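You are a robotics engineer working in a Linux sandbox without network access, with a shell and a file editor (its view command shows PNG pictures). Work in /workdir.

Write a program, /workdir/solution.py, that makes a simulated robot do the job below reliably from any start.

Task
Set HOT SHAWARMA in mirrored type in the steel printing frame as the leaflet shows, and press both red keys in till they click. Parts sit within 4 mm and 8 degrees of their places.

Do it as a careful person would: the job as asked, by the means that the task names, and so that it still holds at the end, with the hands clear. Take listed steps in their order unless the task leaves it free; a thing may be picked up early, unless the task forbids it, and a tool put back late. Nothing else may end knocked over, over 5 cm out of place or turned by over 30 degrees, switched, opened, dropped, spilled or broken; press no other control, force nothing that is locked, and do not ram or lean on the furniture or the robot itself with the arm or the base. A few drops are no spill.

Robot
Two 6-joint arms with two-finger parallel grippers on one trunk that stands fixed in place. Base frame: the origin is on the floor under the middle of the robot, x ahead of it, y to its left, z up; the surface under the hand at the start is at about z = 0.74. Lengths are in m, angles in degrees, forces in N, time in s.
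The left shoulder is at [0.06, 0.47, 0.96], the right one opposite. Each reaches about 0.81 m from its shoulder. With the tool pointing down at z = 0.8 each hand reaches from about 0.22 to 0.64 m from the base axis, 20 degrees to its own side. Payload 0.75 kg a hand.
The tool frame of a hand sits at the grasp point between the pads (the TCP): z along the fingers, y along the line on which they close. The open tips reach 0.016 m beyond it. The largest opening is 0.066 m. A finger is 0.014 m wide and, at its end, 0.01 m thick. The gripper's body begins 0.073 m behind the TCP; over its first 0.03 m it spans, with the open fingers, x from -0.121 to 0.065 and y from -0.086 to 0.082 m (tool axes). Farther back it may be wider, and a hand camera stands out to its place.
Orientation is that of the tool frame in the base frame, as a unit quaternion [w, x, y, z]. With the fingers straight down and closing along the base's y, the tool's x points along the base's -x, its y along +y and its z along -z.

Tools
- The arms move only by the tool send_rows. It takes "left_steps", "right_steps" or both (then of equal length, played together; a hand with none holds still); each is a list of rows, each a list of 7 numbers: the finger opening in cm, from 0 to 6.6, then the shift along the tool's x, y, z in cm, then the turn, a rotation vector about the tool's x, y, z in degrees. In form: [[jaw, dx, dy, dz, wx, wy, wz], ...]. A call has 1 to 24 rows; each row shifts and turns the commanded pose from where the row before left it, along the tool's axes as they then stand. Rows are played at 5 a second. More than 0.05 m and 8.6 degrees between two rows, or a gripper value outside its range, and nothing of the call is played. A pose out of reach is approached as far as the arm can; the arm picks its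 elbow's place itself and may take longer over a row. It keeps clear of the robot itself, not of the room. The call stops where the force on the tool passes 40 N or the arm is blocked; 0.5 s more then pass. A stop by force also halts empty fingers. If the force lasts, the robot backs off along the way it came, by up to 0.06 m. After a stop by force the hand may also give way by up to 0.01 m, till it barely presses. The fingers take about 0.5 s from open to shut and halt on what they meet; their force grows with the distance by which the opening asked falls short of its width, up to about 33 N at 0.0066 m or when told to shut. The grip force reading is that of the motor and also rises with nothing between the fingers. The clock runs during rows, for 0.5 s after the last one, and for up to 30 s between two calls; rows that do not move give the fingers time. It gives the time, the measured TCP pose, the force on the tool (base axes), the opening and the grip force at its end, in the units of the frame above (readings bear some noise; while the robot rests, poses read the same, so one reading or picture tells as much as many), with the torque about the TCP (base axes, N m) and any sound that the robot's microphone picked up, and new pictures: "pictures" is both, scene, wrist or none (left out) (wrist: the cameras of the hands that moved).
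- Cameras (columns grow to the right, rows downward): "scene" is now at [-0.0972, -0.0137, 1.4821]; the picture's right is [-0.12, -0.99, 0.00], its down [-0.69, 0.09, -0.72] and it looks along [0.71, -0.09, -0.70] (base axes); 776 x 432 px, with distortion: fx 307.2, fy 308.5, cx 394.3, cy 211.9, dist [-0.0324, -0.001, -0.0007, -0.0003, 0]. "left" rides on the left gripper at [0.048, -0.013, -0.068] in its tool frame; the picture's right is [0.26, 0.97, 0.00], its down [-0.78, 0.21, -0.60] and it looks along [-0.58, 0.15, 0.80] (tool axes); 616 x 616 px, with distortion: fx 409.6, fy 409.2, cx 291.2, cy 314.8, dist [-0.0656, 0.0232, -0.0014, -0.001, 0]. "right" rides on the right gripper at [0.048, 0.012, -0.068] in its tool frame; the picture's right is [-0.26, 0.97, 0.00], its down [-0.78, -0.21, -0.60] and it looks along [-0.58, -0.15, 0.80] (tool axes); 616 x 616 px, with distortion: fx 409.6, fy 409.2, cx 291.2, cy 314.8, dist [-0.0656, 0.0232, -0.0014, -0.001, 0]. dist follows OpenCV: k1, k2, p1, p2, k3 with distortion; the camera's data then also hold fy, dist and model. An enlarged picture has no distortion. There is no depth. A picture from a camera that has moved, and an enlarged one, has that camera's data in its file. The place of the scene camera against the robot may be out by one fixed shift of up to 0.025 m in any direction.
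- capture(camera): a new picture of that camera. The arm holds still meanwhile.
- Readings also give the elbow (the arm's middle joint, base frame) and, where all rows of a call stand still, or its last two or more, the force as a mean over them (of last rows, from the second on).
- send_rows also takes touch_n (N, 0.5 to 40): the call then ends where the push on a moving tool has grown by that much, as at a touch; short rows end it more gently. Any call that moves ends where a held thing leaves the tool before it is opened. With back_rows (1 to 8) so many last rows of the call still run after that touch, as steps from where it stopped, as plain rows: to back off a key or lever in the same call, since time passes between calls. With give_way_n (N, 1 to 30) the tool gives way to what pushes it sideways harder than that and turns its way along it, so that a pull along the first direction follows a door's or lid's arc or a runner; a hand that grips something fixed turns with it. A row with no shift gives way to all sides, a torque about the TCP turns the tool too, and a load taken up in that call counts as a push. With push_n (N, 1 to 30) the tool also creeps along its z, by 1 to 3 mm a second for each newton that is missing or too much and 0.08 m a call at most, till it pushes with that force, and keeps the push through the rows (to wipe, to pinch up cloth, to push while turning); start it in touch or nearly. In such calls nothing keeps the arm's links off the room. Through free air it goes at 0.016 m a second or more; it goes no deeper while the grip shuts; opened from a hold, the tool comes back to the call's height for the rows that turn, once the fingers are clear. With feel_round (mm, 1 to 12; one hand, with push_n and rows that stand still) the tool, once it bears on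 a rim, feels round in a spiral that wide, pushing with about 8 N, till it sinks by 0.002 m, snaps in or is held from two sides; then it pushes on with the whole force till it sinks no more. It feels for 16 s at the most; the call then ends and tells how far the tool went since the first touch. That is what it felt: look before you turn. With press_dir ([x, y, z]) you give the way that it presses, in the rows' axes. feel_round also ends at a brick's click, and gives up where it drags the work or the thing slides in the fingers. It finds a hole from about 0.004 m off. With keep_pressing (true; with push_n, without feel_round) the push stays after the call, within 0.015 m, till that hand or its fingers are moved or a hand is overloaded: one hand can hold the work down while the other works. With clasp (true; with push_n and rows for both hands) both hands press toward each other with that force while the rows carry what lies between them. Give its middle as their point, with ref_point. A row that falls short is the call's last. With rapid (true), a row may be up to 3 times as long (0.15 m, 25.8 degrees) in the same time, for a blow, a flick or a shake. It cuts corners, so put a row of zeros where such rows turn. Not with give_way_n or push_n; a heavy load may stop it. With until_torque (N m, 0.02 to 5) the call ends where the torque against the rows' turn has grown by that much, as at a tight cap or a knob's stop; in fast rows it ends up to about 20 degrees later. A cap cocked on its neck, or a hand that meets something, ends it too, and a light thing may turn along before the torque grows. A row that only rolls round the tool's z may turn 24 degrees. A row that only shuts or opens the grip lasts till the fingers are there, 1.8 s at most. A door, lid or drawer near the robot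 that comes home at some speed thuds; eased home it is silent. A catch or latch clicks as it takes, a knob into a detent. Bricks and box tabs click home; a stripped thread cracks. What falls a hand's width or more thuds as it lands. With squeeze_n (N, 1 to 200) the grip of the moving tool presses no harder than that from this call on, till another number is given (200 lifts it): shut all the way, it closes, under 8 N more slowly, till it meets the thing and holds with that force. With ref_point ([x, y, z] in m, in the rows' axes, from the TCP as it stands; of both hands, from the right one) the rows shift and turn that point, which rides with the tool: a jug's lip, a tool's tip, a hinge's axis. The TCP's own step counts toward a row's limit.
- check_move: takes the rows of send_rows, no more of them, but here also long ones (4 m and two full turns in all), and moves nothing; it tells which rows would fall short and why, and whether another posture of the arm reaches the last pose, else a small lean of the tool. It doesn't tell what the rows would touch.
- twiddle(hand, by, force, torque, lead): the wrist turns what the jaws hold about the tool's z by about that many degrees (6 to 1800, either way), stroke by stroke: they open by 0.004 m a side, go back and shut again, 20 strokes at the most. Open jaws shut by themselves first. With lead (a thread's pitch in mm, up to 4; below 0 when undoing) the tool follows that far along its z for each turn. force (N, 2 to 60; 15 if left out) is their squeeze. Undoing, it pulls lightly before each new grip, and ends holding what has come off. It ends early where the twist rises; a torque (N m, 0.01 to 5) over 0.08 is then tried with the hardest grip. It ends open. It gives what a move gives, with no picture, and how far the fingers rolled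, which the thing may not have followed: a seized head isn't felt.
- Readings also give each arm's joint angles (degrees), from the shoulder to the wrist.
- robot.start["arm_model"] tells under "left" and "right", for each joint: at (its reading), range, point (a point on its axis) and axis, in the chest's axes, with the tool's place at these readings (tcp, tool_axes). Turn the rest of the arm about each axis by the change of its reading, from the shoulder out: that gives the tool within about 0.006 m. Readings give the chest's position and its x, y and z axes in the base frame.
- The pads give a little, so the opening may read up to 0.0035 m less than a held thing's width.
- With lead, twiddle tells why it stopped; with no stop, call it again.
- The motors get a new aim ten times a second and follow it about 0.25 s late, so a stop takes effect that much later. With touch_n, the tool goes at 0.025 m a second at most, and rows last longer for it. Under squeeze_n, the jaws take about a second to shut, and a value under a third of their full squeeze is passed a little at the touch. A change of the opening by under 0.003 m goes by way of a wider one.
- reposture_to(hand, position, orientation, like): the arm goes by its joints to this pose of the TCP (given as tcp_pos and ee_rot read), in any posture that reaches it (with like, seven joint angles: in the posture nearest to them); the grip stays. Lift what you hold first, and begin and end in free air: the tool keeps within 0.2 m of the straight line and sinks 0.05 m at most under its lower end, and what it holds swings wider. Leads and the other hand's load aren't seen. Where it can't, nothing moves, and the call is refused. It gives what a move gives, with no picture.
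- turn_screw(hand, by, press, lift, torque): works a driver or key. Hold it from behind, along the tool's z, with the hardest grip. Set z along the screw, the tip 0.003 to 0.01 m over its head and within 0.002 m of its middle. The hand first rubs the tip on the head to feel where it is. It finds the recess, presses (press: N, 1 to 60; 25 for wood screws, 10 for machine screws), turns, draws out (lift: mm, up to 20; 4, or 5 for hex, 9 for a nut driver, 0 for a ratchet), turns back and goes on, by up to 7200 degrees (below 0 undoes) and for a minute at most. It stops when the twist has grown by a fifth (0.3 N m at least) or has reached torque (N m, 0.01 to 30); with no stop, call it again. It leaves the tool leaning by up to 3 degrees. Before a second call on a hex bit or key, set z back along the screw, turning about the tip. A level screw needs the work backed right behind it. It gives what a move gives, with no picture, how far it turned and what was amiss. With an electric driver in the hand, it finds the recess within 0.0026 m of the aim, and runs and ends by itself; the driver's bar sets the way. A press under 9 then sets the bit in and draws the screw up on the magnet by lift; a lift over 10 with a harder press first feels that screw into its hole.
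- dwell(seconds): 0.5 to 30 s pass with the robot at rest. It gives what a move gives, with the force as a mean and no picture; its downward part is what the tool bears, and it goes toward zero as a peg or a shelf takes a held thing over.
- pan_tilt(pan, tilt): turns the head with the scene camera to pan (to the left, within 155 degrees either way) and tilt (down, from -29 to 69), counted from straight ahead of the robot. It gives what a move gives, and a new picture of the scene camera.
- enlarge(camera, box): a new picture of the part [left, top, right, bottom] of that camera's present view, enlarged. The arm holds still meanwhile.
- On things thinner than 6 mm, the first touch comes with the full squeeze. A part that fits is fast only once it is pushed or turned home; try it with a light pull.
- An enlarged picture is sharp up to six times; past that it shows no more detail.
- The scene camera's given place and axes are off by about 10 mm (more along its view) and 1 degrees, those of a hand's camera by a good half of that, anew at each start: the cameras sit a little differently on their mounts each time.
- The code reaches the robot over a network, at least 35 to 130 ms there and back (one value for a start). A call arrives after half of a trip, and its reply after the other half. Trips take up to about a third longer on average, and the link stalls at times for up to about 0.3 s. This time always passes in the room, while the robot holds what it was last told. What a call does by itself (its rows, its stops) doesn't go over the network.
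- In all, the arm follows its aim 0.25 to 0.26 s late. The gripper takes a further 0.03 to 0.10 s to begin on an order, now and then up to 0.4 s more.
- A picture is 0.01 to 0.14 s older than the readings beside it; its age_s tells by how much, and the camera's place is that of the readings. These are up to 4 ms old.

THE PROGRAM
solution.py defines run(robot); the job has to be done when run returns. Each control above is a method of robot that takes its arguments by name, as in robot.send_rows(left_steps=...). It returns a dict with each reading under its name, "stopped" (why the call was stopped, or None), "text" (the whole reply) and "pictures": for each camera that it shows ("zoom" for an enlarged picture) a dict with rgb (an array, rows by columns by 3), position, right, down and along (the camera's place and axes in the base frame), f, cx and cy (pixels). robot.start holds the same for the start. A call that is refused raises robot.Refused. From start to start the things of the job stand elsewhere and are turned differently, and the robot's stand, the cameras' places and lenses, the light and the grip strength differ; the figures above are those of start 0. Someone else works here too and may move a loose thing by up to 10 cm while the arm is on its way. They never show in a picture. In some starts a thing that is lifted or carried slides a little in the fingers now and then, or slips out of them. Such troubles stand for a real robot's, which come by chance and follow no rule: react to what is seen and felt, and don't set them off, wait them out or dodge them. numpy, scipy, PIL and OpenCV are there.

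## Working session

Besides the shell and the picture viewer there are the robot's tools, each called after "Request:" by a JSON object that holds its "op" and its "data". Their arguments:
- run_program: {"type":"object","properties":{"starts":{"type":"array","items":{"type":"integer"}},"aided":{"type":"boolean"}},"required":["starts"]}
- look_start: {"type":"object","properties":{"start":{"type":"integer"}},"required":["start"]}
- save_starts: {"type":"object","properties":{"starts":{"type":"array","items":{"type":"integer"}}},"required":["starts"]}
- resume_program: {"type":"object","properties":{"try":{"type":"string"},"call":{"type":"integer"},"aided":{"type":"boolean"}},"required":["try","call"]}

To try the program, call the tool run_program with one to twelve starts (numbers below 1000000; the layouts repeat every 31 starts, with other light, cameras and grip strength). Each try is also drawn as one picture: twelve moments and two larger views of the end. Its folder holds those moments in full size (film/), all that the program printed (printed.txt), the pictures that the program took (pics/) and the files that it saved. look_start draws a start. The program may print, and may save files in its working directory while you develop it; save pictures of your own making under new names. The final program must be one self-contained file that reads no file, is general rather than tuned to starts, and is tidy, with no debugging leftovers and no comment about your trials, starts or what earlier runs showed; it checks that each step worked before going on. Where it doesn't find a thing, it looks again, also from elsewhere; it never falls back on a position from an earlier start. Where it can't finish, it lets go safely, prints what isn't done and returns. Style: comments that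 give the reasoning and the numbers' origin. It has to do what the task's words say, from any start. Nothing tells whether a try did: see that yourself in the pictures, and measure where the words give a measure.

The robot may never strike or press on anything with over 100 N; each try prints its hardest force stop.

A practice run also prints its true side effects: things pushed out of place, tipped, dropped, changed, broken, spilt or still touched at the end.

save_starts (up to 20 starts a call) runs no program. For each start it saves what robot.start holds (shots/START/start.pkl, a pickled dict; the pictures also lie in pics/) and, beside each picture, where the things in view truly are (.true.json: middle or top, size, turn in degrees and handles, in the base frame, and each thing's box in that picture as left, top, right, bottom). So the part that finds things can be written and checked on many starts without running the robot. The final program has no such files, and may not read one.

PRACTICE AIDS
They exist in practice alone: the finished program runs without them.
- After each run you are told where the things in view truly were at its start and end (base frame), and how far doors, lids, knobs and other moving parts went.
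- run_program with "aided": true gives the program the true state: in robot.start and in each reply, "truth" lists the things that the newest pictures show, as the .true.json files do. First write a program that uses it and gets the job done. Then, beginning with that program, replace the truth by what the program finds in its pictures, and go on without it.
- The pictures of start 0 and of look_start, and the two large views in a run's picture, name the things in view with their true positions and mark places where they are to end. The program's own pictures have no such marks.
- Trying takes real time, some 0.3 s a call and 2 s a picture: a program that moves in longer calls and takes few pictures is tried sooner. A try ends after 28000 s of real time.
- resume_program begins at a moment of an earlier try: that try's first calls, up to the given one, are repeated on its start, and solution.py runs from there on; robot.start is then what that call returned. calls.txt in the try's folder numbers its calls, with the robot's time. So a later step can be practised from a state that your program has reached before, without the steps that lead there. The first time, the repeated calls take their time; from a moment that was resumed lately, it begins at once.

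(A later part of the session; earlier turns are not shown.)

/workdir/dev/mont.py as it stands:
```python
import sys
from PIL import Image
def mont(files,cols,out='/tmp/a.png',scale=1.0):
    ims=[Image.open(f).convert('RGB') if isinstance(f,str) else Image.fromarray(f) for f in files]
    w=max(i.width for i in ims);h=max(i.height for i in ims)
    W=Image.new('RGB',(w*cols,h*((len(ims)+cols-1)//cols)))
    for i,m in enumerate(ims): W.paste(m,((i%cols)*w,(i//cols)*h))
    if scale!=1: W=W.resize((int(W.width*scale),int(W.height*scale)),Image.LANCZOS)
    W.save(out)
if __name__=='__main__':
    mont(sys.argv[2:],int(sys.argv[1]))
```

View /tmp/a.png

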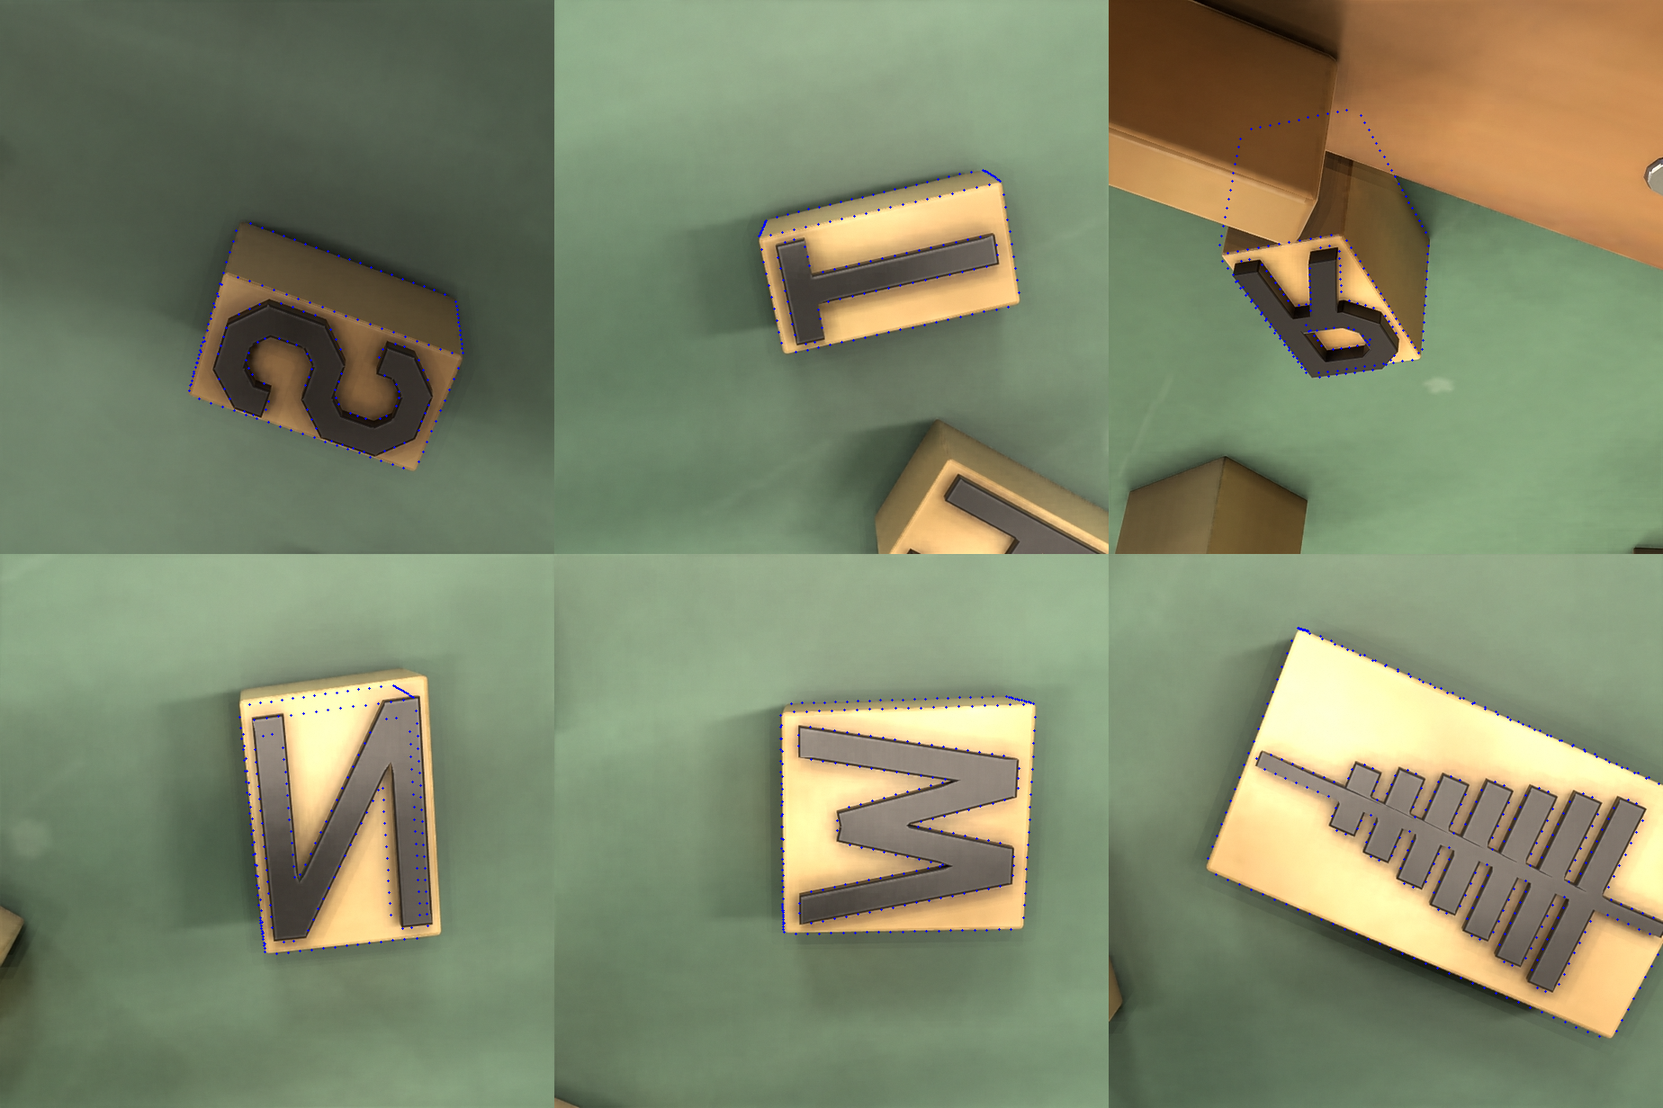

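```bash
cd /workdir; ls; ls runs dev src; wc -l src/*.py dev/*.py; cat src/a_geom.py src/b_model.py
```

```text
dev
lay.py
pics
runs
shots
solution.py
src
start0
dev:
base0.py
fr.pkl
fs.pkl
gl.pkl
k0.py
lib.py
mont.py
t1.py
t2.py
t3.py
t4.py
t5.py
t6.py
t7.py
t8.py
t9.py
v0.py

runs:
002_start1
003_start0
004_start0
005_start0
006_start0
007_start1
007_start11
007_start13
007_start9

src:
a_geom.py
b_model.py
c_view.py
d_search.py
   79 src/a_geom.py
  142 src/b_model.py
  155 src/c_view.py
  171 src/d_search.py
   42 dev/base0.py
   20 dev/k0.py
   14 dev/lib.py
   11 dev/mont.py
   16 dev/t1.py
   68 dev/t2.py
   33 dev/t3.py
   17 dev/t4.py
   11 dev/t5.py
    7 dev/t6.py
   18 dev/t7.py
   19 dev/t8.py
   25 dev/t9.py
   40 dev/v0.py
  888 total
import functools
import itertools

import cv2
import numpy as np
from scipy.ndimage import map_coordinates
from scipy.spatial.transform import Rotation

MM = 0.001
DEG = np.pi / 180
UP = np.array([0.0, 0.0, 1.0])


# ----------------------------------------------------------------------------
# Rigid motions. A pose is a 4x4 matrix; a twist is (shift, rotation vector).
# ----------------------------------------------------------------------------

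def pose(rotation=None, position=(0, 0, 0)):
    T = np.eye(4)
    if rotation is not None:
        T[:3, :3] = rotation
    T[:3, 3] = position
    return T


def inv(T):
    return pose(T[:3, :3].T, -T[:3, :3].T @ T[:3, 3])


def apply(T, points):
    return np.asarray(points) @ T[:3, :3].T + T[:3, 3]


def turn(vector):
    return cv2.Rodrigues(np.array(vector, float))[0]


def turn_of(rotation):
    return Rotation.from_matrix(rotation).as_rotvec()


def from_twist(twist):
    return pose(turn(twist[3:]), twist[:3])


def twist_of(T):
    return np.r_[T[:3, 3], turn_of(T[:3, :3])]


def shift(x=0.0, y=0.0, z=0.0):
    return pose(None, (x, y, z))


def spin(x=0.0, y=0.0, z=0.0):
    return pose(turn((x, y, z)))


def yaw_of(T):
    return np.arctan2(T[1, 0], T[0, 0])


def wrap(angle, period=2 * np.pi):
    return (angle + period / 2) % period - period / 2


def adjoint(T):
    """Carries a twist from T's own axes into those that T is given in."""
    R = T[:3, :3]
    return np.block([[R, np.cross(T[:3, 3], R, axisb=0, axisc=0)], [np.zeros((3, 3)), R]])


def spread(shifts, turns):
    """Covariance of a twist from its standard deviations in mm and degrees."""
    return np.diag(np.r_[np.ones(3) * shifts * MM, np.ones(3) * turns * DEG] ** 2)


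def box_corners(low, high):
    return np.array(list(itertools.product(*zip(low, high))), float)


# ----------------------------------------------------------------------------
# The parts, as measured in enlarged pictures. Each has its origin in the middle
# of its underside, x along the line of type and y towards the letter's head.
# ----------------------------------------------------------------------------

TABLE = 0.74
DEPTH = 30 * MM          # every block and key, across the line
SHOULDER = 21 * MM       # height of the wooden body
FACE = 23 * MM           # height of the raised letter
FRAME_HALF = np.array([103.2, 53.2]) * MM
BED_HALF = np.array([89.2, 39.2]) * MM
RIM = 18 * MM
BED = 6 * MM
NOTCH_HALF = np.array([97.2, 8.6]) * MM
LINE_Y = 23.6 * MM       # half the bar, 0.6 mm of play, half a block
MARK_X, MARK_HALF = -96.3 * MM, np.array([4.0, 11.0]) * MM   # red marks at the key end


def both_sides(half):
    return half + [(-x, y) for x, y in half[::-1]]


def both_ends(half):
    return half + [(-x, -y) for x, y in half]


def spit_outline():
    """A 53 mm rod with seven slices of meat, 5 mm apart, that grow towards +x."""
    top = [(-26.3, 0.8)]
    for i in range(7):
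        x, y = -13.75 + 5 * i, 4 + 4 * i / 3
        top += [(x - 1.65, 0.8), (x - 1.65, y), (x + 1.65, y), (x + 1.65, 0.8)]
    top.append((26.3, 0.8))
    return top + [(x, -y) for x, y in top[::-1]]


# Width in mm, then the outline of the mirrored letter and those of its holes.
# N and E are spare type: they are known only so as not to be taken for others.
TYPE = {
    "H": (18, both_sides([(4.4, 1.7), (4.4, 13), (7.8, 13), (7.8, -13), (4.4, -13), (4.4, -1.7)])),
    "O": (19, both_sides([(4.5, 13), (8.3, 9.2), (8.3, -9.2), (4.5, -13)]),
          both_sides([(3.1, 9.6), (4.9, 7.8), (4.9, -7.8), (3.1, -9.6)])),
    "T": (15, both_sides([(6.3, 13), (6.3, 9.6), (1.7, 9.6), (1.7, -13)])),
    "S": (16, both_ends([(-6.8, 5.5), (-6.8, 9.1), (-2.9, 13), (2.9, 13), (6.8, 9.1), (6.8, 2.1),
                         (3, -1.7), (-1.5, -1.7), (-3.4, -3.6), (-3.4, -7.7), (-1.5, -9.6),
                         (1.5, -9.6), (3.4, -7.7), (3.4, -5.5)])),
    "A": (20, both_sides([(2.9, 13), (8.5, -13), (5.1, -13), (3.7, -6.8)]),
          [(0, 8.6), (2.9, -3.5), (-2.9, -3.5)]),
    "W": (27, both_sides([(1.8, 8.3), (5.1, -5.8), (8.4, 13), (12, 13), (7.4, -13), (3, -13), (0.1, -0.2)])),
    "R": (17, [(7.3, 13), (7.3, -13), (3.9, -13), (3.9, -1.8), (1, -1.8), (-3.5, -13), (-7.3, -13),
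               (-3.1, -1.8), (-7.3, 2.1), (-7.3, 9.2), (-3.5, 13)],
          [(3.9, 9.6), (3.9, 1.6), (-2.1, 1.6), (-3.9, 3.4), (-3.9, 7.8), (-2.1, 9.6)]),
    "M": (24, both_sides([(0.1, -2.2), (6.2, 13), (10.8, 13), (10.8, -13), (7.4, -13), (7.4, 5.8), (1.6, -7.4)])),
    "N": (21, both_ends([(-9.3, 13), (-5.9, 13), (-5.9, -6.2), (5.6, 13), (9.3, 13)])),
    "E": (14, [(-5.8, 13), (5.8, 13), (5.8, 9.6), (-2.4, 9.6), (-2.4, 1.7), (4, 1.7), (4, -1.7),
               (-2.4, -1.7), (-2.4, -9.6), (5.8, -9.6), (5.8, -13), (-5.8, -13)]),
    "spit": (55, spit_outline()),
}
SIZE = {name: np.array([spec[0] * MM, DEPTH, SHOULDER]) for name, spec in TYPE.items()}
SIZE.update(key=np.array([14, 30, 20]) * MM, bar=np.array([193, 16, 12]) * MM,
            frame=np.r_[2 * FRAME_HALF, RIM])
SAME_BOTH_WAYS = {"H", "O", "S", "N", "key", "bar"}


def corners(name, margin=0.0):
    w, d, h = SIZE[name]
    top = FACE if name in TYPE else h
    return box_corners((-w / 2 - margin, -d / 2 - margin, 0), (w / 2 + margin, d / 2 + margin, top + margin))


class Edges:
    """Sample points on the edges that a part shows to a camera. Across each, in the
    direction `out`, one colour channel of the picture is expected to fall."""

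    def __init__(self, gap):
        self.gap, self.rows = gap, []

    def add(self, a, b, out, channel):
        a, b = np.array(a, float), np.array(b, float)
        length = np.linalg.norm(b - a)
        count = int(round(length / self.gap))
        for t in (np.arange(count) + 1) / (count + 1):
            self.rows.append(np.r_[a + t * (b - a), (b - a) / length, out, CHANNELS.index(channel)])

    def add_box(self, size, eye, outline, crease=None, foot=True):
        """A box's outline against the background, and the creases round its top."""
        half, middle = size / 2, size[2] / 2 * UP
        axes = np.eye(3)
        for i, j in ((0, 1), (0, 2), (1, 2)):
            for si, sj in itertools.product((-1, 1), repeat=2):
                ni, nj, along = si * axes[i], sj * axes[j], axes[3 - i - j] * half
                centre = middle + (ni + nj) * half
                seen_i, seen_j = (eye - centre) @ ni > 0, (eye - centre) @ nj > 0
                if seen_i != seen_j and (foot or nj[2] >= 0):
                    self.add(centre - along, centre + along, nj if seen_i else ni, outline)
                elif seen_i and seen_j and nj[2] > 0 and crease:
                    self.add(centre - along, centre + along, ni, crease)

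    def array(self):
        return np.array(self.rows).reshape(-1, 10)


def part_edges(name, eye):
    """Edges of a part seen from `eye` (in the part's axes)."""
    if name == "frame":
        return frame_edges(eye)
    edges = Edges(4 * MM if name == "bar" else 1.6 * MM)
    edges.add_box(SIZE[name], eye, {"key": "red", "bar": "yellow"}.get(name, "wood"),
                  "bright" if name in TYPE else None)
    for k, outline in enumerate(TYPE[name][1:] if name in TYPE and eye[2] > FACE else ()):
        points = np.array(outline, float) * MM
        clockwise = cv2.contourArea(np.float32(outline), True) < 0
        for a, b in zip(points, np.roll(points, -1, axis=0)):
            into_ink = np.array([b[1] - a[1], a[0] - b[0], 0]) * (1 if clockwise == (k == 0) else -1)
            into_ink /= np.linalg.norm(into_ink)
            # The letter's flanks are dark too, so a flank that faces the eye ends at its foot.
            z = SHOULDER if (eye[:2] - a) @ into_ink[:2] < 0 else FACE
            edges.add((*a, z), (*b, z), into_ink, "ink")
    return edges.array()


def frame_edges(eye):
    edges = Edges(3.5 * MM)
    bevel = 0.3 * MM    # the rounded edges show this far inside the sharp ones
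    edges.add_box(SIZE["frame"] - bevel * np.array([2, 2, 0]), eye, "steel")
    (a, b), (an, bn) = BED_HALF + bevel, NOTCH_HALF + bevel
    for s in (-1, 1):
        # An inner wall is dark, and makes an edge where enough of it is in view.
        if b - s * eye[1] > 0.12 * eye[2]:
            edges.add((-a, s * b, RIM), (a, s * b, RIM), (0, -s, 0), "bright")
        if a - s * eye[0] > 0.12 * eye[2]:
            for t in (-1, 1):
                edges.add((s * a, t * bn, RIM), (s * a, t * b, RIM), (-s, 0, 0), "bright")
    edges.gap = 2 * MM
    ring = np.array([(1, 1), (1, -1), (-1, -1), (-1, 1), (1, 1)])
    for y in (-LINE_Y, LINE_Y):
        for p, q in zip(ring, ring[1:]):
            edges.add((*(p * MARK_HALF + (MARK_X, y)), RIM), (*(q * MARK_HALF + (MARK_X, y)), RIM),
                      (*(p + q) / 2, 0), "red")
    return edges.array()
```

```bash
cd /workdir; cat src/c_view.py src/d_search.py
```

```text
# ----------------------------------------------------------------------------
# Pictures
# ----------------------------------------------------------------------------

# Logarithms of colour ratios change little with shade. Beside each channel is
# the least fall per pixel that counts as an edge, some three times the grain.
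CHANNELS = ["wood", "ink", "red", "yellow", "steel", "bright"]
LEAST_FALL = np.array([0.035, 0.04, 0.06, 0.04, 0.012, 0.04])


class View:
    """One picture, its lens, and where its camera stood (`T`, in the world)."""

    def __init__(self, picture):
        self.rgb = picture["rgb"]
        self.size = np.array(self.rgb.shape[1::-1])
        self.f = np.array([picture["f"], picture.get("fy", picture["f"])])
        self.centre = np.array([picture["cx"], picture["cy"]])
        self.dist = np.array(picture.get("dist", np.zeros(5)))
        axes = np.array([picture["right"], picture["down"], picture["along"]]).T
        self.T = pose(Rotation.from_matrix(axes).as_matrix(), picture["position"])
        self.hidden = np.zeros(self.rgb.shape[:2], np.uint8)
        # The offset of 12 grey levels keeps the grain of dark places from blowing up.
        r, g, b = cv2.split(np.log(cv2.GaussianBlur(np.float32(self.rgb), (0, 0), 0.8) + 12))
        self.channels = [r - (g + b) / 2, r - b + 0.5 * r, r - g, (r + g) / 2 - b, (r + b) / 2 - g, (r + g + b) / 3]
        # The table is the greenest large thing in view, and serves as the white balance.
        green = (g - r - np.abs(g - b - 0.2) / 2)[::4, ::4]
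        low, high = np.percentile(green, (75, 95))
        r, g, b = (c - np.median(c[::4, ::4][(green >= low) & (green <= high)]) for c in (r, g, b))
        # Against it, (red/green, green/blue) is about (0.2, -0.15) for grey things,
        # (0.45, 0.2) for wood, (1.1, 0) for red and (0.3, 0.5 or more) for yellow.
        rg, gb = r - g, g - b
        self.table = (rg - 0.4 * gb < 0.14) & (rg < 0.16) & (np.abs(gb) < 0.2) & (rg > -0.2)
        self.red = (rg > 0.65) & (gb < 0.3) & (gb > -0.35)
        self.yellow = (gb > 0.3 + 0.9 * np.maximum(rg - 0.25, 0)) & (rg < 0.55) & (rg > 0.05)
        self.wood = np.clip(np.exp(r) - 1.15 * np.exp(b), 0, None) * (rg < 0.7) * ~self.yellow

    def project(self, points):
        """Pixels of points given in the camera's axes."""
        p = points[..., :2] / np.maximum(points[..., 2:], 1e-3)
        x, y = p[..., 0], p[..., 1]
        r2 = np.minimum(x * x + y * y, 2.5)    # the lens formula folds back far outside the picture
        k1, k2, p1, p2 = self.dist[:4]
        k = 1 + k1 * r2 + k2 * r2 * r2
        return self.centre + self.f * np.stack([x * k + 2 * p1 * x * y + p2 * (r2 + 2 * x * x),
                                                y * k + 2 * p2 * x * y + p1 * (r2 + 2 * y * y)], -1)

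    def pixels(self, points):
        return self.project(apply(inv(self.T), points))

    def inside(self, pixels, border=3):
        return np.all((pixels >= border) & (pixels <= self.size - 1 - border), -1)

    def cover(self, mask, points, border=3):
        """Paints the convex body with these corners (camera's axes) into the mask."""
        hull = cv2.convexHull(np.int32(np.clip(self.project(points), -5000, 5000)))
        cv2.fillConvexPoly(mask, hull, 1)
        if border:
            cv2.polylines(mask, [hull], True, 1, 2 * border)
        return mask

    def plan(self, image, grid, z, outside=0.0):
        """The image as it would look from straight above, for things at height z."""
        pixels = np.float32(self.pixels(grid.points(z)))
        return cv2.remap(np.float32(image), pixels[..., 0], pixels[..., 1], cv2.INTER_LINEAR,
                         borderValue=(outside,) * 3)


class Grid:
    """A patch of the table in cells; columns run along x and rows along y."""

    def __init__(self, low, high, cell):
        self.low, self.cell = np.array(low[:2], float), cell
        self.xs, self.ys = (np.arange(low[i], high[i], cell) for i in (0, 1))

    def points(self, z):
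        x, y = np.meshgrid(self.xs, self.ys)
        return np.stack([x, y, np.full_like(x, z)], -1)

    def cells(self, points):
        return (np.asarray(points)[..., :2] - self.low) / self.cell


def seek_edges(view, T, edges, reach, hidden):
    """Looks up to `reach` pixels to either side of each edge sample for the steepest fall.
    Gives the points in view, the normals, the pixels found and whether each is a true edge."""
    at = view.project(apply(T, edges[:, :3]))
    ok = view.inside(at) & (apply(T, edges[:, :3])[:, 2] > 0.015)
    ok[ok] = hidden[np.int32(at[ok, 1]), np.int32(at[ok, 0])] == 0
    edges, at = edges[ok], at[ok]
    along, out = (view.project(apply(T, edges[:, :3] + 1e-4 * edges[:, k:k + 3])) - at for k in (3, 6))
    normal = along[:, ::-1] * (-1, 1) / (np.linalg.norm(along, axis=1, keepdims=True) + 1e-12)
    normal *= np.where((normal * out).sum(1) < 0, -1, 1)[:, None]
    steps = np.arange(-reach - 1, reach + 1.01, 0.5)
    line = at[:, None] + normal[:, None] * steps[:, None]
    profile = np.zeros(line.shape[:2])
    channel = np.int32(edges[:, 9])
    for c in set(channel):
        rows = line[channel == c]
        profile[channel == c] = map_coordinates(view.channels[c], (rows[..., 1], rows[..., 0]),
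                                                order=1, mode="nearest")
    fall = profile[:, :-2] - profile[:, 2:]
    cell = np.int32(np.clip(line[:, 1:-1], 0, view.size - 1))
    fall[hidden[cell[..., 1], cell[..., 0]] > 0] = 0
    # Of two like edges the nearer is the likelier one.
    best = np.clip((fall * (1 - 0.5 * (steps[1:-1] / (reach + 1)) ** 2)).argmax(1), 1, fall.shape[1] - 2)
    before, peak, after = (fall[np.arange(len(at)), best + k] for k in (-1, 0, 1))
    offset = steps[best + 1] + 0.5 * np.clip(0.5 * (before - after) / np.minimum(before - 2 * peak + after, -1e-6), -1, 1)
    return edges[:, :3], normal, at + normal * offset[:, None], peak > LEAST_FALL[channel]


class Fit:
    """A model laid over a picture. T is its pose in the camera's axes; `weight` is the inverse
    covariance that the picture alone gives to a twist of it, and `pull` the gradient that is
    left; `share` of the `count` edge samples in view lie on an edge."""

    def __init__(self, view, edges_from, T, prior, reach, hidden=None, flaw=0.15 * MM):
        hidden = view.hidden if hidden is None else hidden
        first, stiffness = T, np.linalg.inv(prior)
        self.weight, self.pull, self.share, self.count = np.zeros((6, 6)), np.zeros(6), 0.0, 0
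        reaches = [reach * 0.6 ** k for k in range(12) if reach * 0.6 ** k > 3]
        for reach in reaches[:1] + reaches + [3, 3]:
            edges = edges_from(inv(T)[:3, 3])
            points, normal, found, sharp = seek_edges(view, T, edges, reach, hidden)
            self.count = len(points)
            if sharp.sum() < 8:
                self.weight, self.pull, self.share = np.zeros((6, 6)), np.zeros(6), 0.0
                break
            for _ in range(3):
                seen = apply(T, points)
                at = view.project(seen)
                miss = ((found - at) * normal).sum(1)
                slope = np.stack([((view.project(apply(T, points + 1e-5 * axis)) - at) * normal).sum(1)
                                  for axis in np.eye(3)], 1) / 1e-5
                J = np.c_[slope, np.cross(points, slope)]
                noise = np.hypot(0.4, flaw * view.f[0] / seen[:, 2])
                scale = np.maximum(noise, reach / 4)
                # Neighbouring samples err alike, so together they count as some 40 at the most.
                w = sharp / (1 + (miss / scale) ** 2) ** 2 / scale ** 2 * min(1.0, 40 / sharp.sum())
                self.weight = J.T @ (J * w[:, None])
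                step = np.linalg.solve(self.weight + stiffness, J.T @ (w * miss) - stiffness @ twist_of(inv(first) @ T))
                T = T @ from_twist(step)
                self.pull = J.T @ (w * miss) - self.weight @ step
            self.share = np.mean(sharp & (np.abs(miss) < 1.8 * noise))
        self.T = T
        self.covariance = np.linalg.inv(self.weight + stiffness)

    def good(self, share=0.5):
        return self.share >= share and self.share * self.count >= 20


def fit_part(view, name, T, prior, reach, hidden=None):
    return Fit(view, lambda eye: part_edges(name, eye), T, prior, reach, hidden)


# ----------------------------------------------------------------------------
# Searching a picture for parts
# ----------------------------------------------------------------------------

class Thing:
    """A part as last seen: its name, its pose in the world and how well it matched."""

    def __init__(self, name, T, score=1.0):
        self.name, self.T, self.score = name, T, score

    @property
    def at(self):
        return self.T[:3, 3]


def on_table(x, y, yaw):
    return shift(x, y, TABLE) @ spin(z=yaw)


def stencil(layers, yaw, cell, radius):
    """Outlines (in m) with their values, turned by yaw, as a small square image."""
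    n, fine = int(np.ceil(radius / cell)), 4
    image = np.zeros(((2 * n + 1) * fine,) * 2, np.float32)
    for outline, value in layers:
        cells = (np.array(outline) @ turn(yaw * UP)[:2, :2].T / cell + n + 0.5) * fine - 0.5
        cv2.fillPoly(image, [np.int32(np.round(cells * 16))], value, shift=4)
    return cv2.resize(image, (2 * n + 1,) * 2, interpolation=cv2.INTER_AREA)


def rectangle(half, centre=(0, 0)):
    return np.array([(1, 1), (1, -1), (-1, -1), (-1, 1)]) * half + centre


@functools.cache
def face_stencils(name, cell):
    """The bare wood of a block's face, for every 7.5 degrees, ready for correlation."""
    half = SIZE[name][:2] / 2
    layers = [(rectangle(half), 1.0)] + [(np.array(o) * MM, float(k > 0)) for k, o in enumerate(TYPE[name][1:])]
    stencils = []
    for yaw in np.arange(0, 180 if name in SAME_BOTH_WAYS else 360, 7.5) * DEG:
        radius = np.hypot(*half) + 3 * MM
        mask = stencil([(rectangle(half + 2 * MM), 1.0)], yaw, cell, radius)
        face = cv2.GaussianBlur(stencil(layers, yaw, cell, radius), (0, 0), 0.6)
        face = mask * (face - (face * mask).sum() / mask.sum())
        stencils.append((yaw, face / np.linalg.norm(face), mask))
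    return stencils


def correlate(image, kernel):
    return cv2.filter2D(image, -1, kernel, borderType=cv2.BORDER_CONSTANT)


def settle_on_table(view, name, T, slack):
    """Lays a part's edges over a rough find. `slack` allows for the camera's own tilt and height."""
    seen = inv(view.T) @ T
    reach = np.clip(2.5 * MM * view.f[0] / seen[2, 3], 3, 14)
    fit = fit_part(view, name, seen, spread([3, 3, 0], [0, 0, 6]) + slack, reach)
    return Thing(name, view.T @ fit.T, fit.share if fit.good(0) else 0.0)


def find_type(view, low, high, slack):
    """All letter and picture blocks that stand face up between two corners of the table."""
    grid = Grid(low, high, 1.25 * MM)
    blur = 0.4 * grid.cell * view.f[0] / max(view.T[2, 3] - TABLE, 0.05)
    wood = view.plan(cv2.GaussianBlur(view.wood * (view.hidden == 0), (0, 0), blur), grid, TABLE + SHOULDER + MM)
    scores, yaws = {}, {}
    for name in TYPE:
        maps = []
        for _, face, mask in face_stencils(name, grid.cell):
            area = mask.sum()
            variance = correlate(wood * wood, mask) - correlate(wood, mask) ** 2 / area
            maps.append(correlate(wood, face) / np.sqrt(np.maximum(variance, 0) + 0.003 * area))
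        scores[name], yaws[name] = np.max(maps, 0), np.argmax(maps, 0) * 7.5 * DEG
    best = np.max(list(scores.values()), 0)
    peaks = np.argwhere((best > 0.5) & (best == cv2.dilate(best, np.ones((9, 9)))))
    found = []
    for row, col in peaks:
        near = np.s_[max(row - 2, 0):row + 3, max(col - 2, 0):col + 3]
        for name in TYPE:
            score = scores[name][near]
            if score.max() > best[row, col] - 0.12:
                i, j = np.add(np.unravel_index(score.argmax(), score.shape), (near[0].start, near[1].start))
                thing = settle_on_table(view, name, on_table(grid.xs[j], grid.ys[i], yaws[name][i, j]), slack)
                if thing.score > 0.5:
                    thing.score = (thing.score + score.max()) / 2
                    found.append(thing)
    return without_doubles(found)


def without_doubles(things):
    """Two things cannot stand in one place: the better match stays."""
    kept = []
    for thing in sorted(things, key=lambda t: -t.score):
        if not any(overlap(thing, other) for other in kept):
            kept.append(thing)
    return kept


def overlap(a, b):
    def within(one, other):
        centre = apply(inv(other.T) @ one.T, SIZE[one.name][2] / 2 * UP) - SIZE[other.name][2] / 2 * UP
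        return np.all(np.abs(centre) < SIZE[other.name] / 2 + 3 * MM)
    return "frame" not in (a.name, b.name) and (within(a, b) or within(b, a))


def blobs(view, mask, low, high, z):
    """Each patch of the mask between two corners of the table, as seen from above at height z."""
    grid = Grid(low, high, 1 * MM)
    plan = np.uint8(view.plan(mask & (view.hidden == 0), grid, z) > 0.5)
    plan = cv2.morphologyEx(plan, cv2.MORPH_OPEN, np.ones((3, 3)))
    for contour in cv2.findContours(plan, cv2.RETR_EXTERNAL, cv2.CHAIN_APPROX_NONE)[0]:
        yield np.float32(contour[:, 0] * grid.cell + grid.low)


def match_outline(view, name, outline, z, stances):
    """The pose in which a box best casts this outline on the plane at height z, and their overlap."""
    def middle(polygon):
        m = cv2.moments(np.float32(polygon / MM))
        return np.array([m["m10"], m["m01"]]) / max(m["m00"], 1e-6) * MM

    eye, hull = view.T[:3, 3], cv2.convexHull(outline)[:, 0]
    area, centre = cv2.contourArea(outline / MM), middle(hull)
    best = (0.0, None)
    for stance, yaw in itertools.product(stances, np.arange(0, 180, 2 if name == "bar" else 6) * DEG):
        T = on_table(*centre, yaw) @ stance
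        rays = apply(T, corners(name)) - eye
        cast = cv2.convexHull(np.float32((eye + rays * (z - eye[2]) / rays[:, 2:])[:, :2]))[:, 0]
        move = centre - middle(cast)
        common = cv2.intersectConvexConvex(np.float32((cast + move) / MM), np.float32(hull / MM))[0]
        hull_area = cv2.contourArea(hull / MM)
        score = common / (cv2.contourArea(cast / MM) + hull_area - common) * area / hull_area
        if score > best[0]:
            best = (score, shift(*move) @ T)
    return best


def find_plain(view, name, low, high, slack):
    """Keys or the bar, by their colour and outline."""
    z = TABLE + SIZE[name][2] / 2
    top = SIZE[name][0] * SIZE[name][1] / MM ** 2
    found = []
    for outline in blobs(view, view.red if name == "key" else view.yellow, low, high, z):
        if 0.6 * top < cv2.contourArea(outline / MM) < 5 * top:
            score, T = match_outline(view, name, outline, z, [np.eye(4)])
            if score > 0.65:
                thing = settle_on_table(view, name, T, slack)
                if thing.score > 0.5:
                    thing.score = (thing.score + score) / 2
                    found.append(thing)
    return found


def find_frame(view, low, high):
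    """A rough pose of the frame: a rectangle that is not table, ringed by table, red at one end."""
    grid = Grid(low, high, 3 * MM)
    visible = view.hidden == 0
    solid = view.plan(cv2.blur(np.float32((0.5 - view.table) * visible), (3, 3)), grid, TABLE + 0.7 * RIM)
    red = view.plan(cv2.blur(np.float32(view.red & visible), (3, 3)), grid, TABLE + RIM)
    body = [(rectangle(FRAME_HALF + 14 * MM), -1.0), (rectangle(FRAME_HALF), 1.0), (rectangle(BED_HALF), 0.2)]
    marks = [(rectangle(MARK_HALF + 2 * MM, (MARK_X, y)), 1.0) for y in (-LINE_Y, LINE_Y)]
    best = (0.0, None)
    for yaw in np.arange(0, 360, 4) * DEG:
        kernels = [stencil(layers, yaw, grid.cell, 0.14) for layers in (body, marks)]
        shape, marked = (correlate(image, k / np.abs(k).sum()) for image, k in zip((solid, red), kernels))
        score = 2 * shape + np.minimum(marked, 0.4)
        row, col = np.unravel_index(score.argmax(), score.shape)
        if score[row, col] > best[0]:
            best = (score[row, col], on_table(grid.xs[col], grid.ys[row], yaw))
    return Thing("frame", best[1], best[0]) if best[0] > 0.6 else None
```

```bash
cd /workdir; cat dev/lib.py dev/base0.py dev/k0.py; cat solution.py | tail -80
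```

```text
import glob,pickle,json,sys
exec(''.join(open(f).read() for f in sorted(glob.glob('/workdir/src/*.py'))),globals())
np.set_printoptions(suppress=True,linewidth=200,precision=3)
from mont import mont
def tname(n):
    if n.startswith('letter'): return n.split()[1].upper()
    return {'steel printing frame':'frame','yellow spacing bar':'bar','spit picture block':'spit','red locking key':'key'}.get(n)
def tpose(t): return shift(t['centre'][0],t['centre'][1],TABLE)@spin(z=t['yaw']*DEG)
def truth(s):
    return [(tname(t['name']),tpose(t)) for t in json.load(open(f'/workdir/shots/{s%31}/pics/000_scene.true.json'))['things']]
def draw(im,view,name,T,col=(0,0,255),r=0):
    E=part_edges(name,inv(T)[:3,3]);Q=apply(T,E[:,:3]);u=view.project(Q[Q[:,2]>.015])
    for x in u[view.inside(u)]: cv2.circle(im,(int(round(x[0])),int(round(x[1]))),r,col,-1)
    return im
import numpy as np, time, pickle
from scipy.spatial.transform import Rotation as Rot
def quat(q): return Rot.from_quat([q[1],q[2],q[3],q[0]]).as_matrix()
def down(yaw,tilt=0):
    # yaw: heading of tool -x
    return Rot.from_euler('z',yaw,degrees=True).as_matrix()@np.diag([-1.,1,-1])@Rot.from_euler('y',-tilt,degrees=True).as_matrix()
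LOG=[]
class Arm:
    def __init__(s,robot,side):
        s.r=robot;s.side=side;s.last=robot.start;s.jaw=6.6
        s.p=np.array(s.last[side+'_tcp_pos']);s.R=quat(s.last[side+'_ee_rot'])
    def pos(s): return np.array(s.last[s.side+'_tcp_pos'])
    def rot(s): return quat(s.last[s.side+'_ee_rot'])
    def rows(s,rows,**k):
        t=time.time()
        s.last=s.r.send_rows(**{s.side+'_steps':[[float(v) for v in r] for r in rows]},**k)
        for r in rows:
            s.p=s.p+s.R@np.array(r[1:4])/100; s.R=s.R@Rot.from_rotvec(r[4:7],degrees=True).as_matrix()
        LOG.append(dict(side=s.side,p=s.p,R=s.R,dt=time.time()-t,r={k:v for k,v in s.last.items() if k!='pictures'}))
        return s.last
    def go(s,p,R=None,step=0.03,ang=7,hold=0,**k):
        R=s.R if R is None else R
        w=Rot.from_matrix(s.R.T@R).as_rotvec(degrees=True)
        d=np.array(p)-s.p
        n=max(1,int(np.ceil(max(np.linalg.norm(d)/step,np.linalg.norm(w)/ang))))
        rows=[];Rc=s.R.copy()
        for i in range(n):
            rows.append([s.jaw,*(Rc.T@d/n*100),*(w/n)]);Rc=Rc@Rot.from_rotvec(w/n,degrees=True).as_matrix()
        rows+=[[s.jaw,0,0,0,0,0,0]]*hold
        while len(rows)>24:
            s.rows(rows[:24]);rows=rows[24:]
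        return s.rows(rows,**k)
    def rep(s,tag=''):
        e=(s.pos()-s.p)*1000; w=Rot.from_matrix(s.rot()@s.R.T).as_rotvec(degrees=True)
        print(tag,'t',s.last['time_s'],'cmd',(s.p*1000).round(1),'err',e.round(1),w.round(1),'F',s.last[s.side+'_ft_force'],'w',s.last[s.side+'_width'],s.last['stopped'],'dt %.2f'%LOG[-1]['dt'])
    def shot(s,box=None):
        t=time.time()
        r=s.r.capture(camera=s.side) if box is None else s.r.enlarge(camera=s.side,box=box)
        pic=r['pictures'][s.side if box is None else 'zoom']
        LOG.append(dict(side=s.side,p=s.p,R=s.R,dt=time.time()-t,r={k:v for k,v in s.last.items() if k!='pictures'},pic=pic,keys=list(r.keys())))
        return pic
def save(): pickle.dump(LOG,open('log.pkl','wb'))
from v0 import *
class Kin:
    def __init__(s,start,side):
        m=start['arm_model'][side];k=[0,1,3,4,5,6]
        s.at=np.radians(np.array(m['at'])[k]);s.pt=np.array(m['point'])[k]+[0,0,.96];s.ax=np.array(m['axis'])[k];s.ax/=np.linalg.norm(s.ax,axis=1)[:,None]
        s.T0=T_(Rot.from_matrix(np.array(m['tool_axes']).T).as_matrix(),np.array(m['tcp'])+[0,0,.96])
    def fk(s,q):
        T=np.eye(4);J=[]
        for a,p,d in zip(s.ax,s.pt,q-s.at):
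            J.append((T[:3,:3]@a,ap(T,p)));R=Rot.from_rotvec(a*d).as_matrix();T=T@T_(R,p-R@p)
        T=T@s.T0
        return T,np.array([np.r_[np.cross(a,T[:3,3]-p),a] for a,p in J]).T
    def ik(s,T,q):
        q=q.copy()
        for i in range(20):
            F,J=s.fk(q);e=np.r_[T[:3,3]-F[:3,3],Rot.from_matrix(T[:3,:3]@F[:3,:3].T).as_rotvec()]
            q+=np.linalg.solve(J.T@J+1e-8*np.eye(6),J.T@e)
        return q
def jq(r,side): return np.radians(np.array(r[side+'_joint angles'])[[0,1,3,4,5,6]])
def pose(r,side): return T_(quat(r[side+'_ee_rot']),r[side+'_tcp_pos'])
        for r in rows:
            s.p=s.p+s.R@np.array(r[1:4])/100; s.R=s.R@Rot.from_rotvec(r[4:7],degrees=True).as_matrix()
        LOG.append(dict(side=s.side,p=s.p,R=s.R,dt=time.time()-t,r={k:v for k,v in s.last.items() if k!='pictures'}))
        return s.last
    def go(s,p,R=None,step=0.03,ang=7,hold=0,**k):
        R=s.R if R is None else R
        w=Rot.from_matrix(s.R.T@R).as_rotvec(degrees=True)
        d=np.array(p)-s.p
        n=max(1,int(np.ceil(max(np.linalg.norm(d)/step,np.linalg.norm(w)/ang))))
        rows=[];Rc=s.R.copy()
        for i in range(n):
            rows.append([s.jaw,*(Rc.T@d/n*100),*(w/n)]);Rc=Rc@Rot.from_rotvec(w/n,degrees=True).as_matrix()
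        rows+=[[s.jaw,0,0,0,0,0,0]]*hold
        while len(rows)>24:
            s.rows(rows[:24]);rows=rows[24:]
        return s.rows(rows,**k)
    def rep(s,tag=''):
        e=(s.pos()-s.p)*1000; w=Rot.from_matrix(s.rot()@s.R.T).as_rotvec(degrees=True)
        print(tag,'t',s.last['time_s'],'cmd',(s.p*1000).round(1),'err',e.round(1),w.round(1),'F',s.last[s.side+'_ft_force'],'w',s.last[s.side+'_width'],s.last['stopped'],'dt %.2f'%LOG[-1]['dt'])
    def shot(s,box=None):
        t=time.time()
        r=s.r.capture(camera=s.side) if box is None else s.r.enlarge(camera=s.side,box=box)
        pic=r['pictures'][s.side if box is None else 'zoom']
        LOG.append(dict(side=s.side,p=s.p,R=s.R,dt=time.time()-t,r={k:v for k,v in s.last.items() if k!='pictures'},pic=pic,keys=list(r.keys())))
        return pic
def save(): pickle.dump(LOG,open('log.pkl','wb'))
def px(a,p):
    R=a.rot();sg=1 if a.side=='left' else -1
    c=a.pos()+R@np.array([0.048,-0.0125*sg,-0.068])
    A=R@np.array([[0.26*sg,0.97,0],[-0.78,0.21*sg,-0.6],[-0.58,0.15*sg,0.8]]).T
    q=A.T@(np.array(p)-c)
    return 409.6*q[:2]/q[2]+[291.2,314.8]
def zoom(a,p,h):
    u=np.clip(px(a,p),h,615-h)
    return a.shot([int(u[0]-h),int(u[1]-h),int(u[0]+h),int(u[1]+h)])
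def run(robot):
    t0=time.time()
    arms=dict(right=Arm(robot,'right'),left=Arm(robot,'left'))
    tr=robot.start['truth']
    if isinstance(tr,dict): tr=tr.get('things',tr)
    pickle.dump(robot.start,open('start.pkl','wb'))
    F=np.array([t for t in tr if 'frame' in t['name']][0]['centre']);F[2]=0
    S=np.array([t for t in tr if 'letter s' in t['name']][0]['centre'])
    def park(a):
        sg=1 if a.side=='left' else -1
        a.go([a.p[0],a.p[1],0.95]);a.go([0.30,0.52*sg,1.02],down(0))
    for a in arms.values(): park(a)
    robot.pan_tilt(pan=0,tilt=52)
    def sc(box,tag):
        r=robot.enlarge(camera='scene',box=box) if box else robot.capture(camera='scene')
        LOG.append(dict(tag=tag,side='scene',pic=r['pictures']['zoom' if box else 'scene'],truth=r.get('truth')))
    sc(None,'scene');sc([250,150,530,307],'s3');sc([250,150,410,307],'s4');sc([370,150,530,307],'s4')
    rng=np.random.default_rng(int(F[0]*1e4))
    for side,a in arms.items():
        sg=1 if side=='left' else -1
        sh=np.array([.06,.47*sg,.96])
        for i in range(13):
            while True:
                if i<6:
                    p=F+[rng.uniform(-.03,.06),rng.uniform(-.06,.06)+0.05*sg,rng.uniform(.81,.88)];yaw=[0,90*sg,-90*sg,45,-45,-90*sg][i]+rng.uniform(-15,15);tilt=rng.uniform(0,15)
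                else:
                    p=np.array([rng.uniform(.3,.56),sg*rng.uniform(-.1,.25),rng.uniform(.83,.88)]);yaw=-sg*50+rng.uniform(-100,100);tilt=rng.choice([0,25])
                R=down(yaw,tilt)
                if np.linalg.norm(p-0.2*R[:,2]-sh)<0.59: break
                if i<6 and rng.random()<0.1: F[1]+=0.005*sg
            if i in (1,2,3,5): a.go([a.p[0],a.p[1],.86],down(-sg*45))
            a.go(p,R);a.shot();LOG[-1]['tag']='cal';LOG[-1]['truth']=a.last.get('truth')
        p=np.array([S[0]-0.01,S[1],.85])
        if np.linalg.norm(p-0.2*down(0)[:,2]-sh)<0.6:
            a.go(p,down(0));zoom(a,S,80);LOG[-1]['tag']='S'
        a.go([0.45,0.15*sg,0.86],down(-60*sg))
        for j in (6.6,4.5,2.5):
            a.jaw=j;a.go(a.p,hold=3);a.shot();LOG[-1]['tag']='finger'
        if side=='right':
            u=robot.start['pictures']['scene']
            sc([350,60,550,260],'grip')
        a.jaw=6.6
        park(a)
    save()
    print(time.time()-t0)
```

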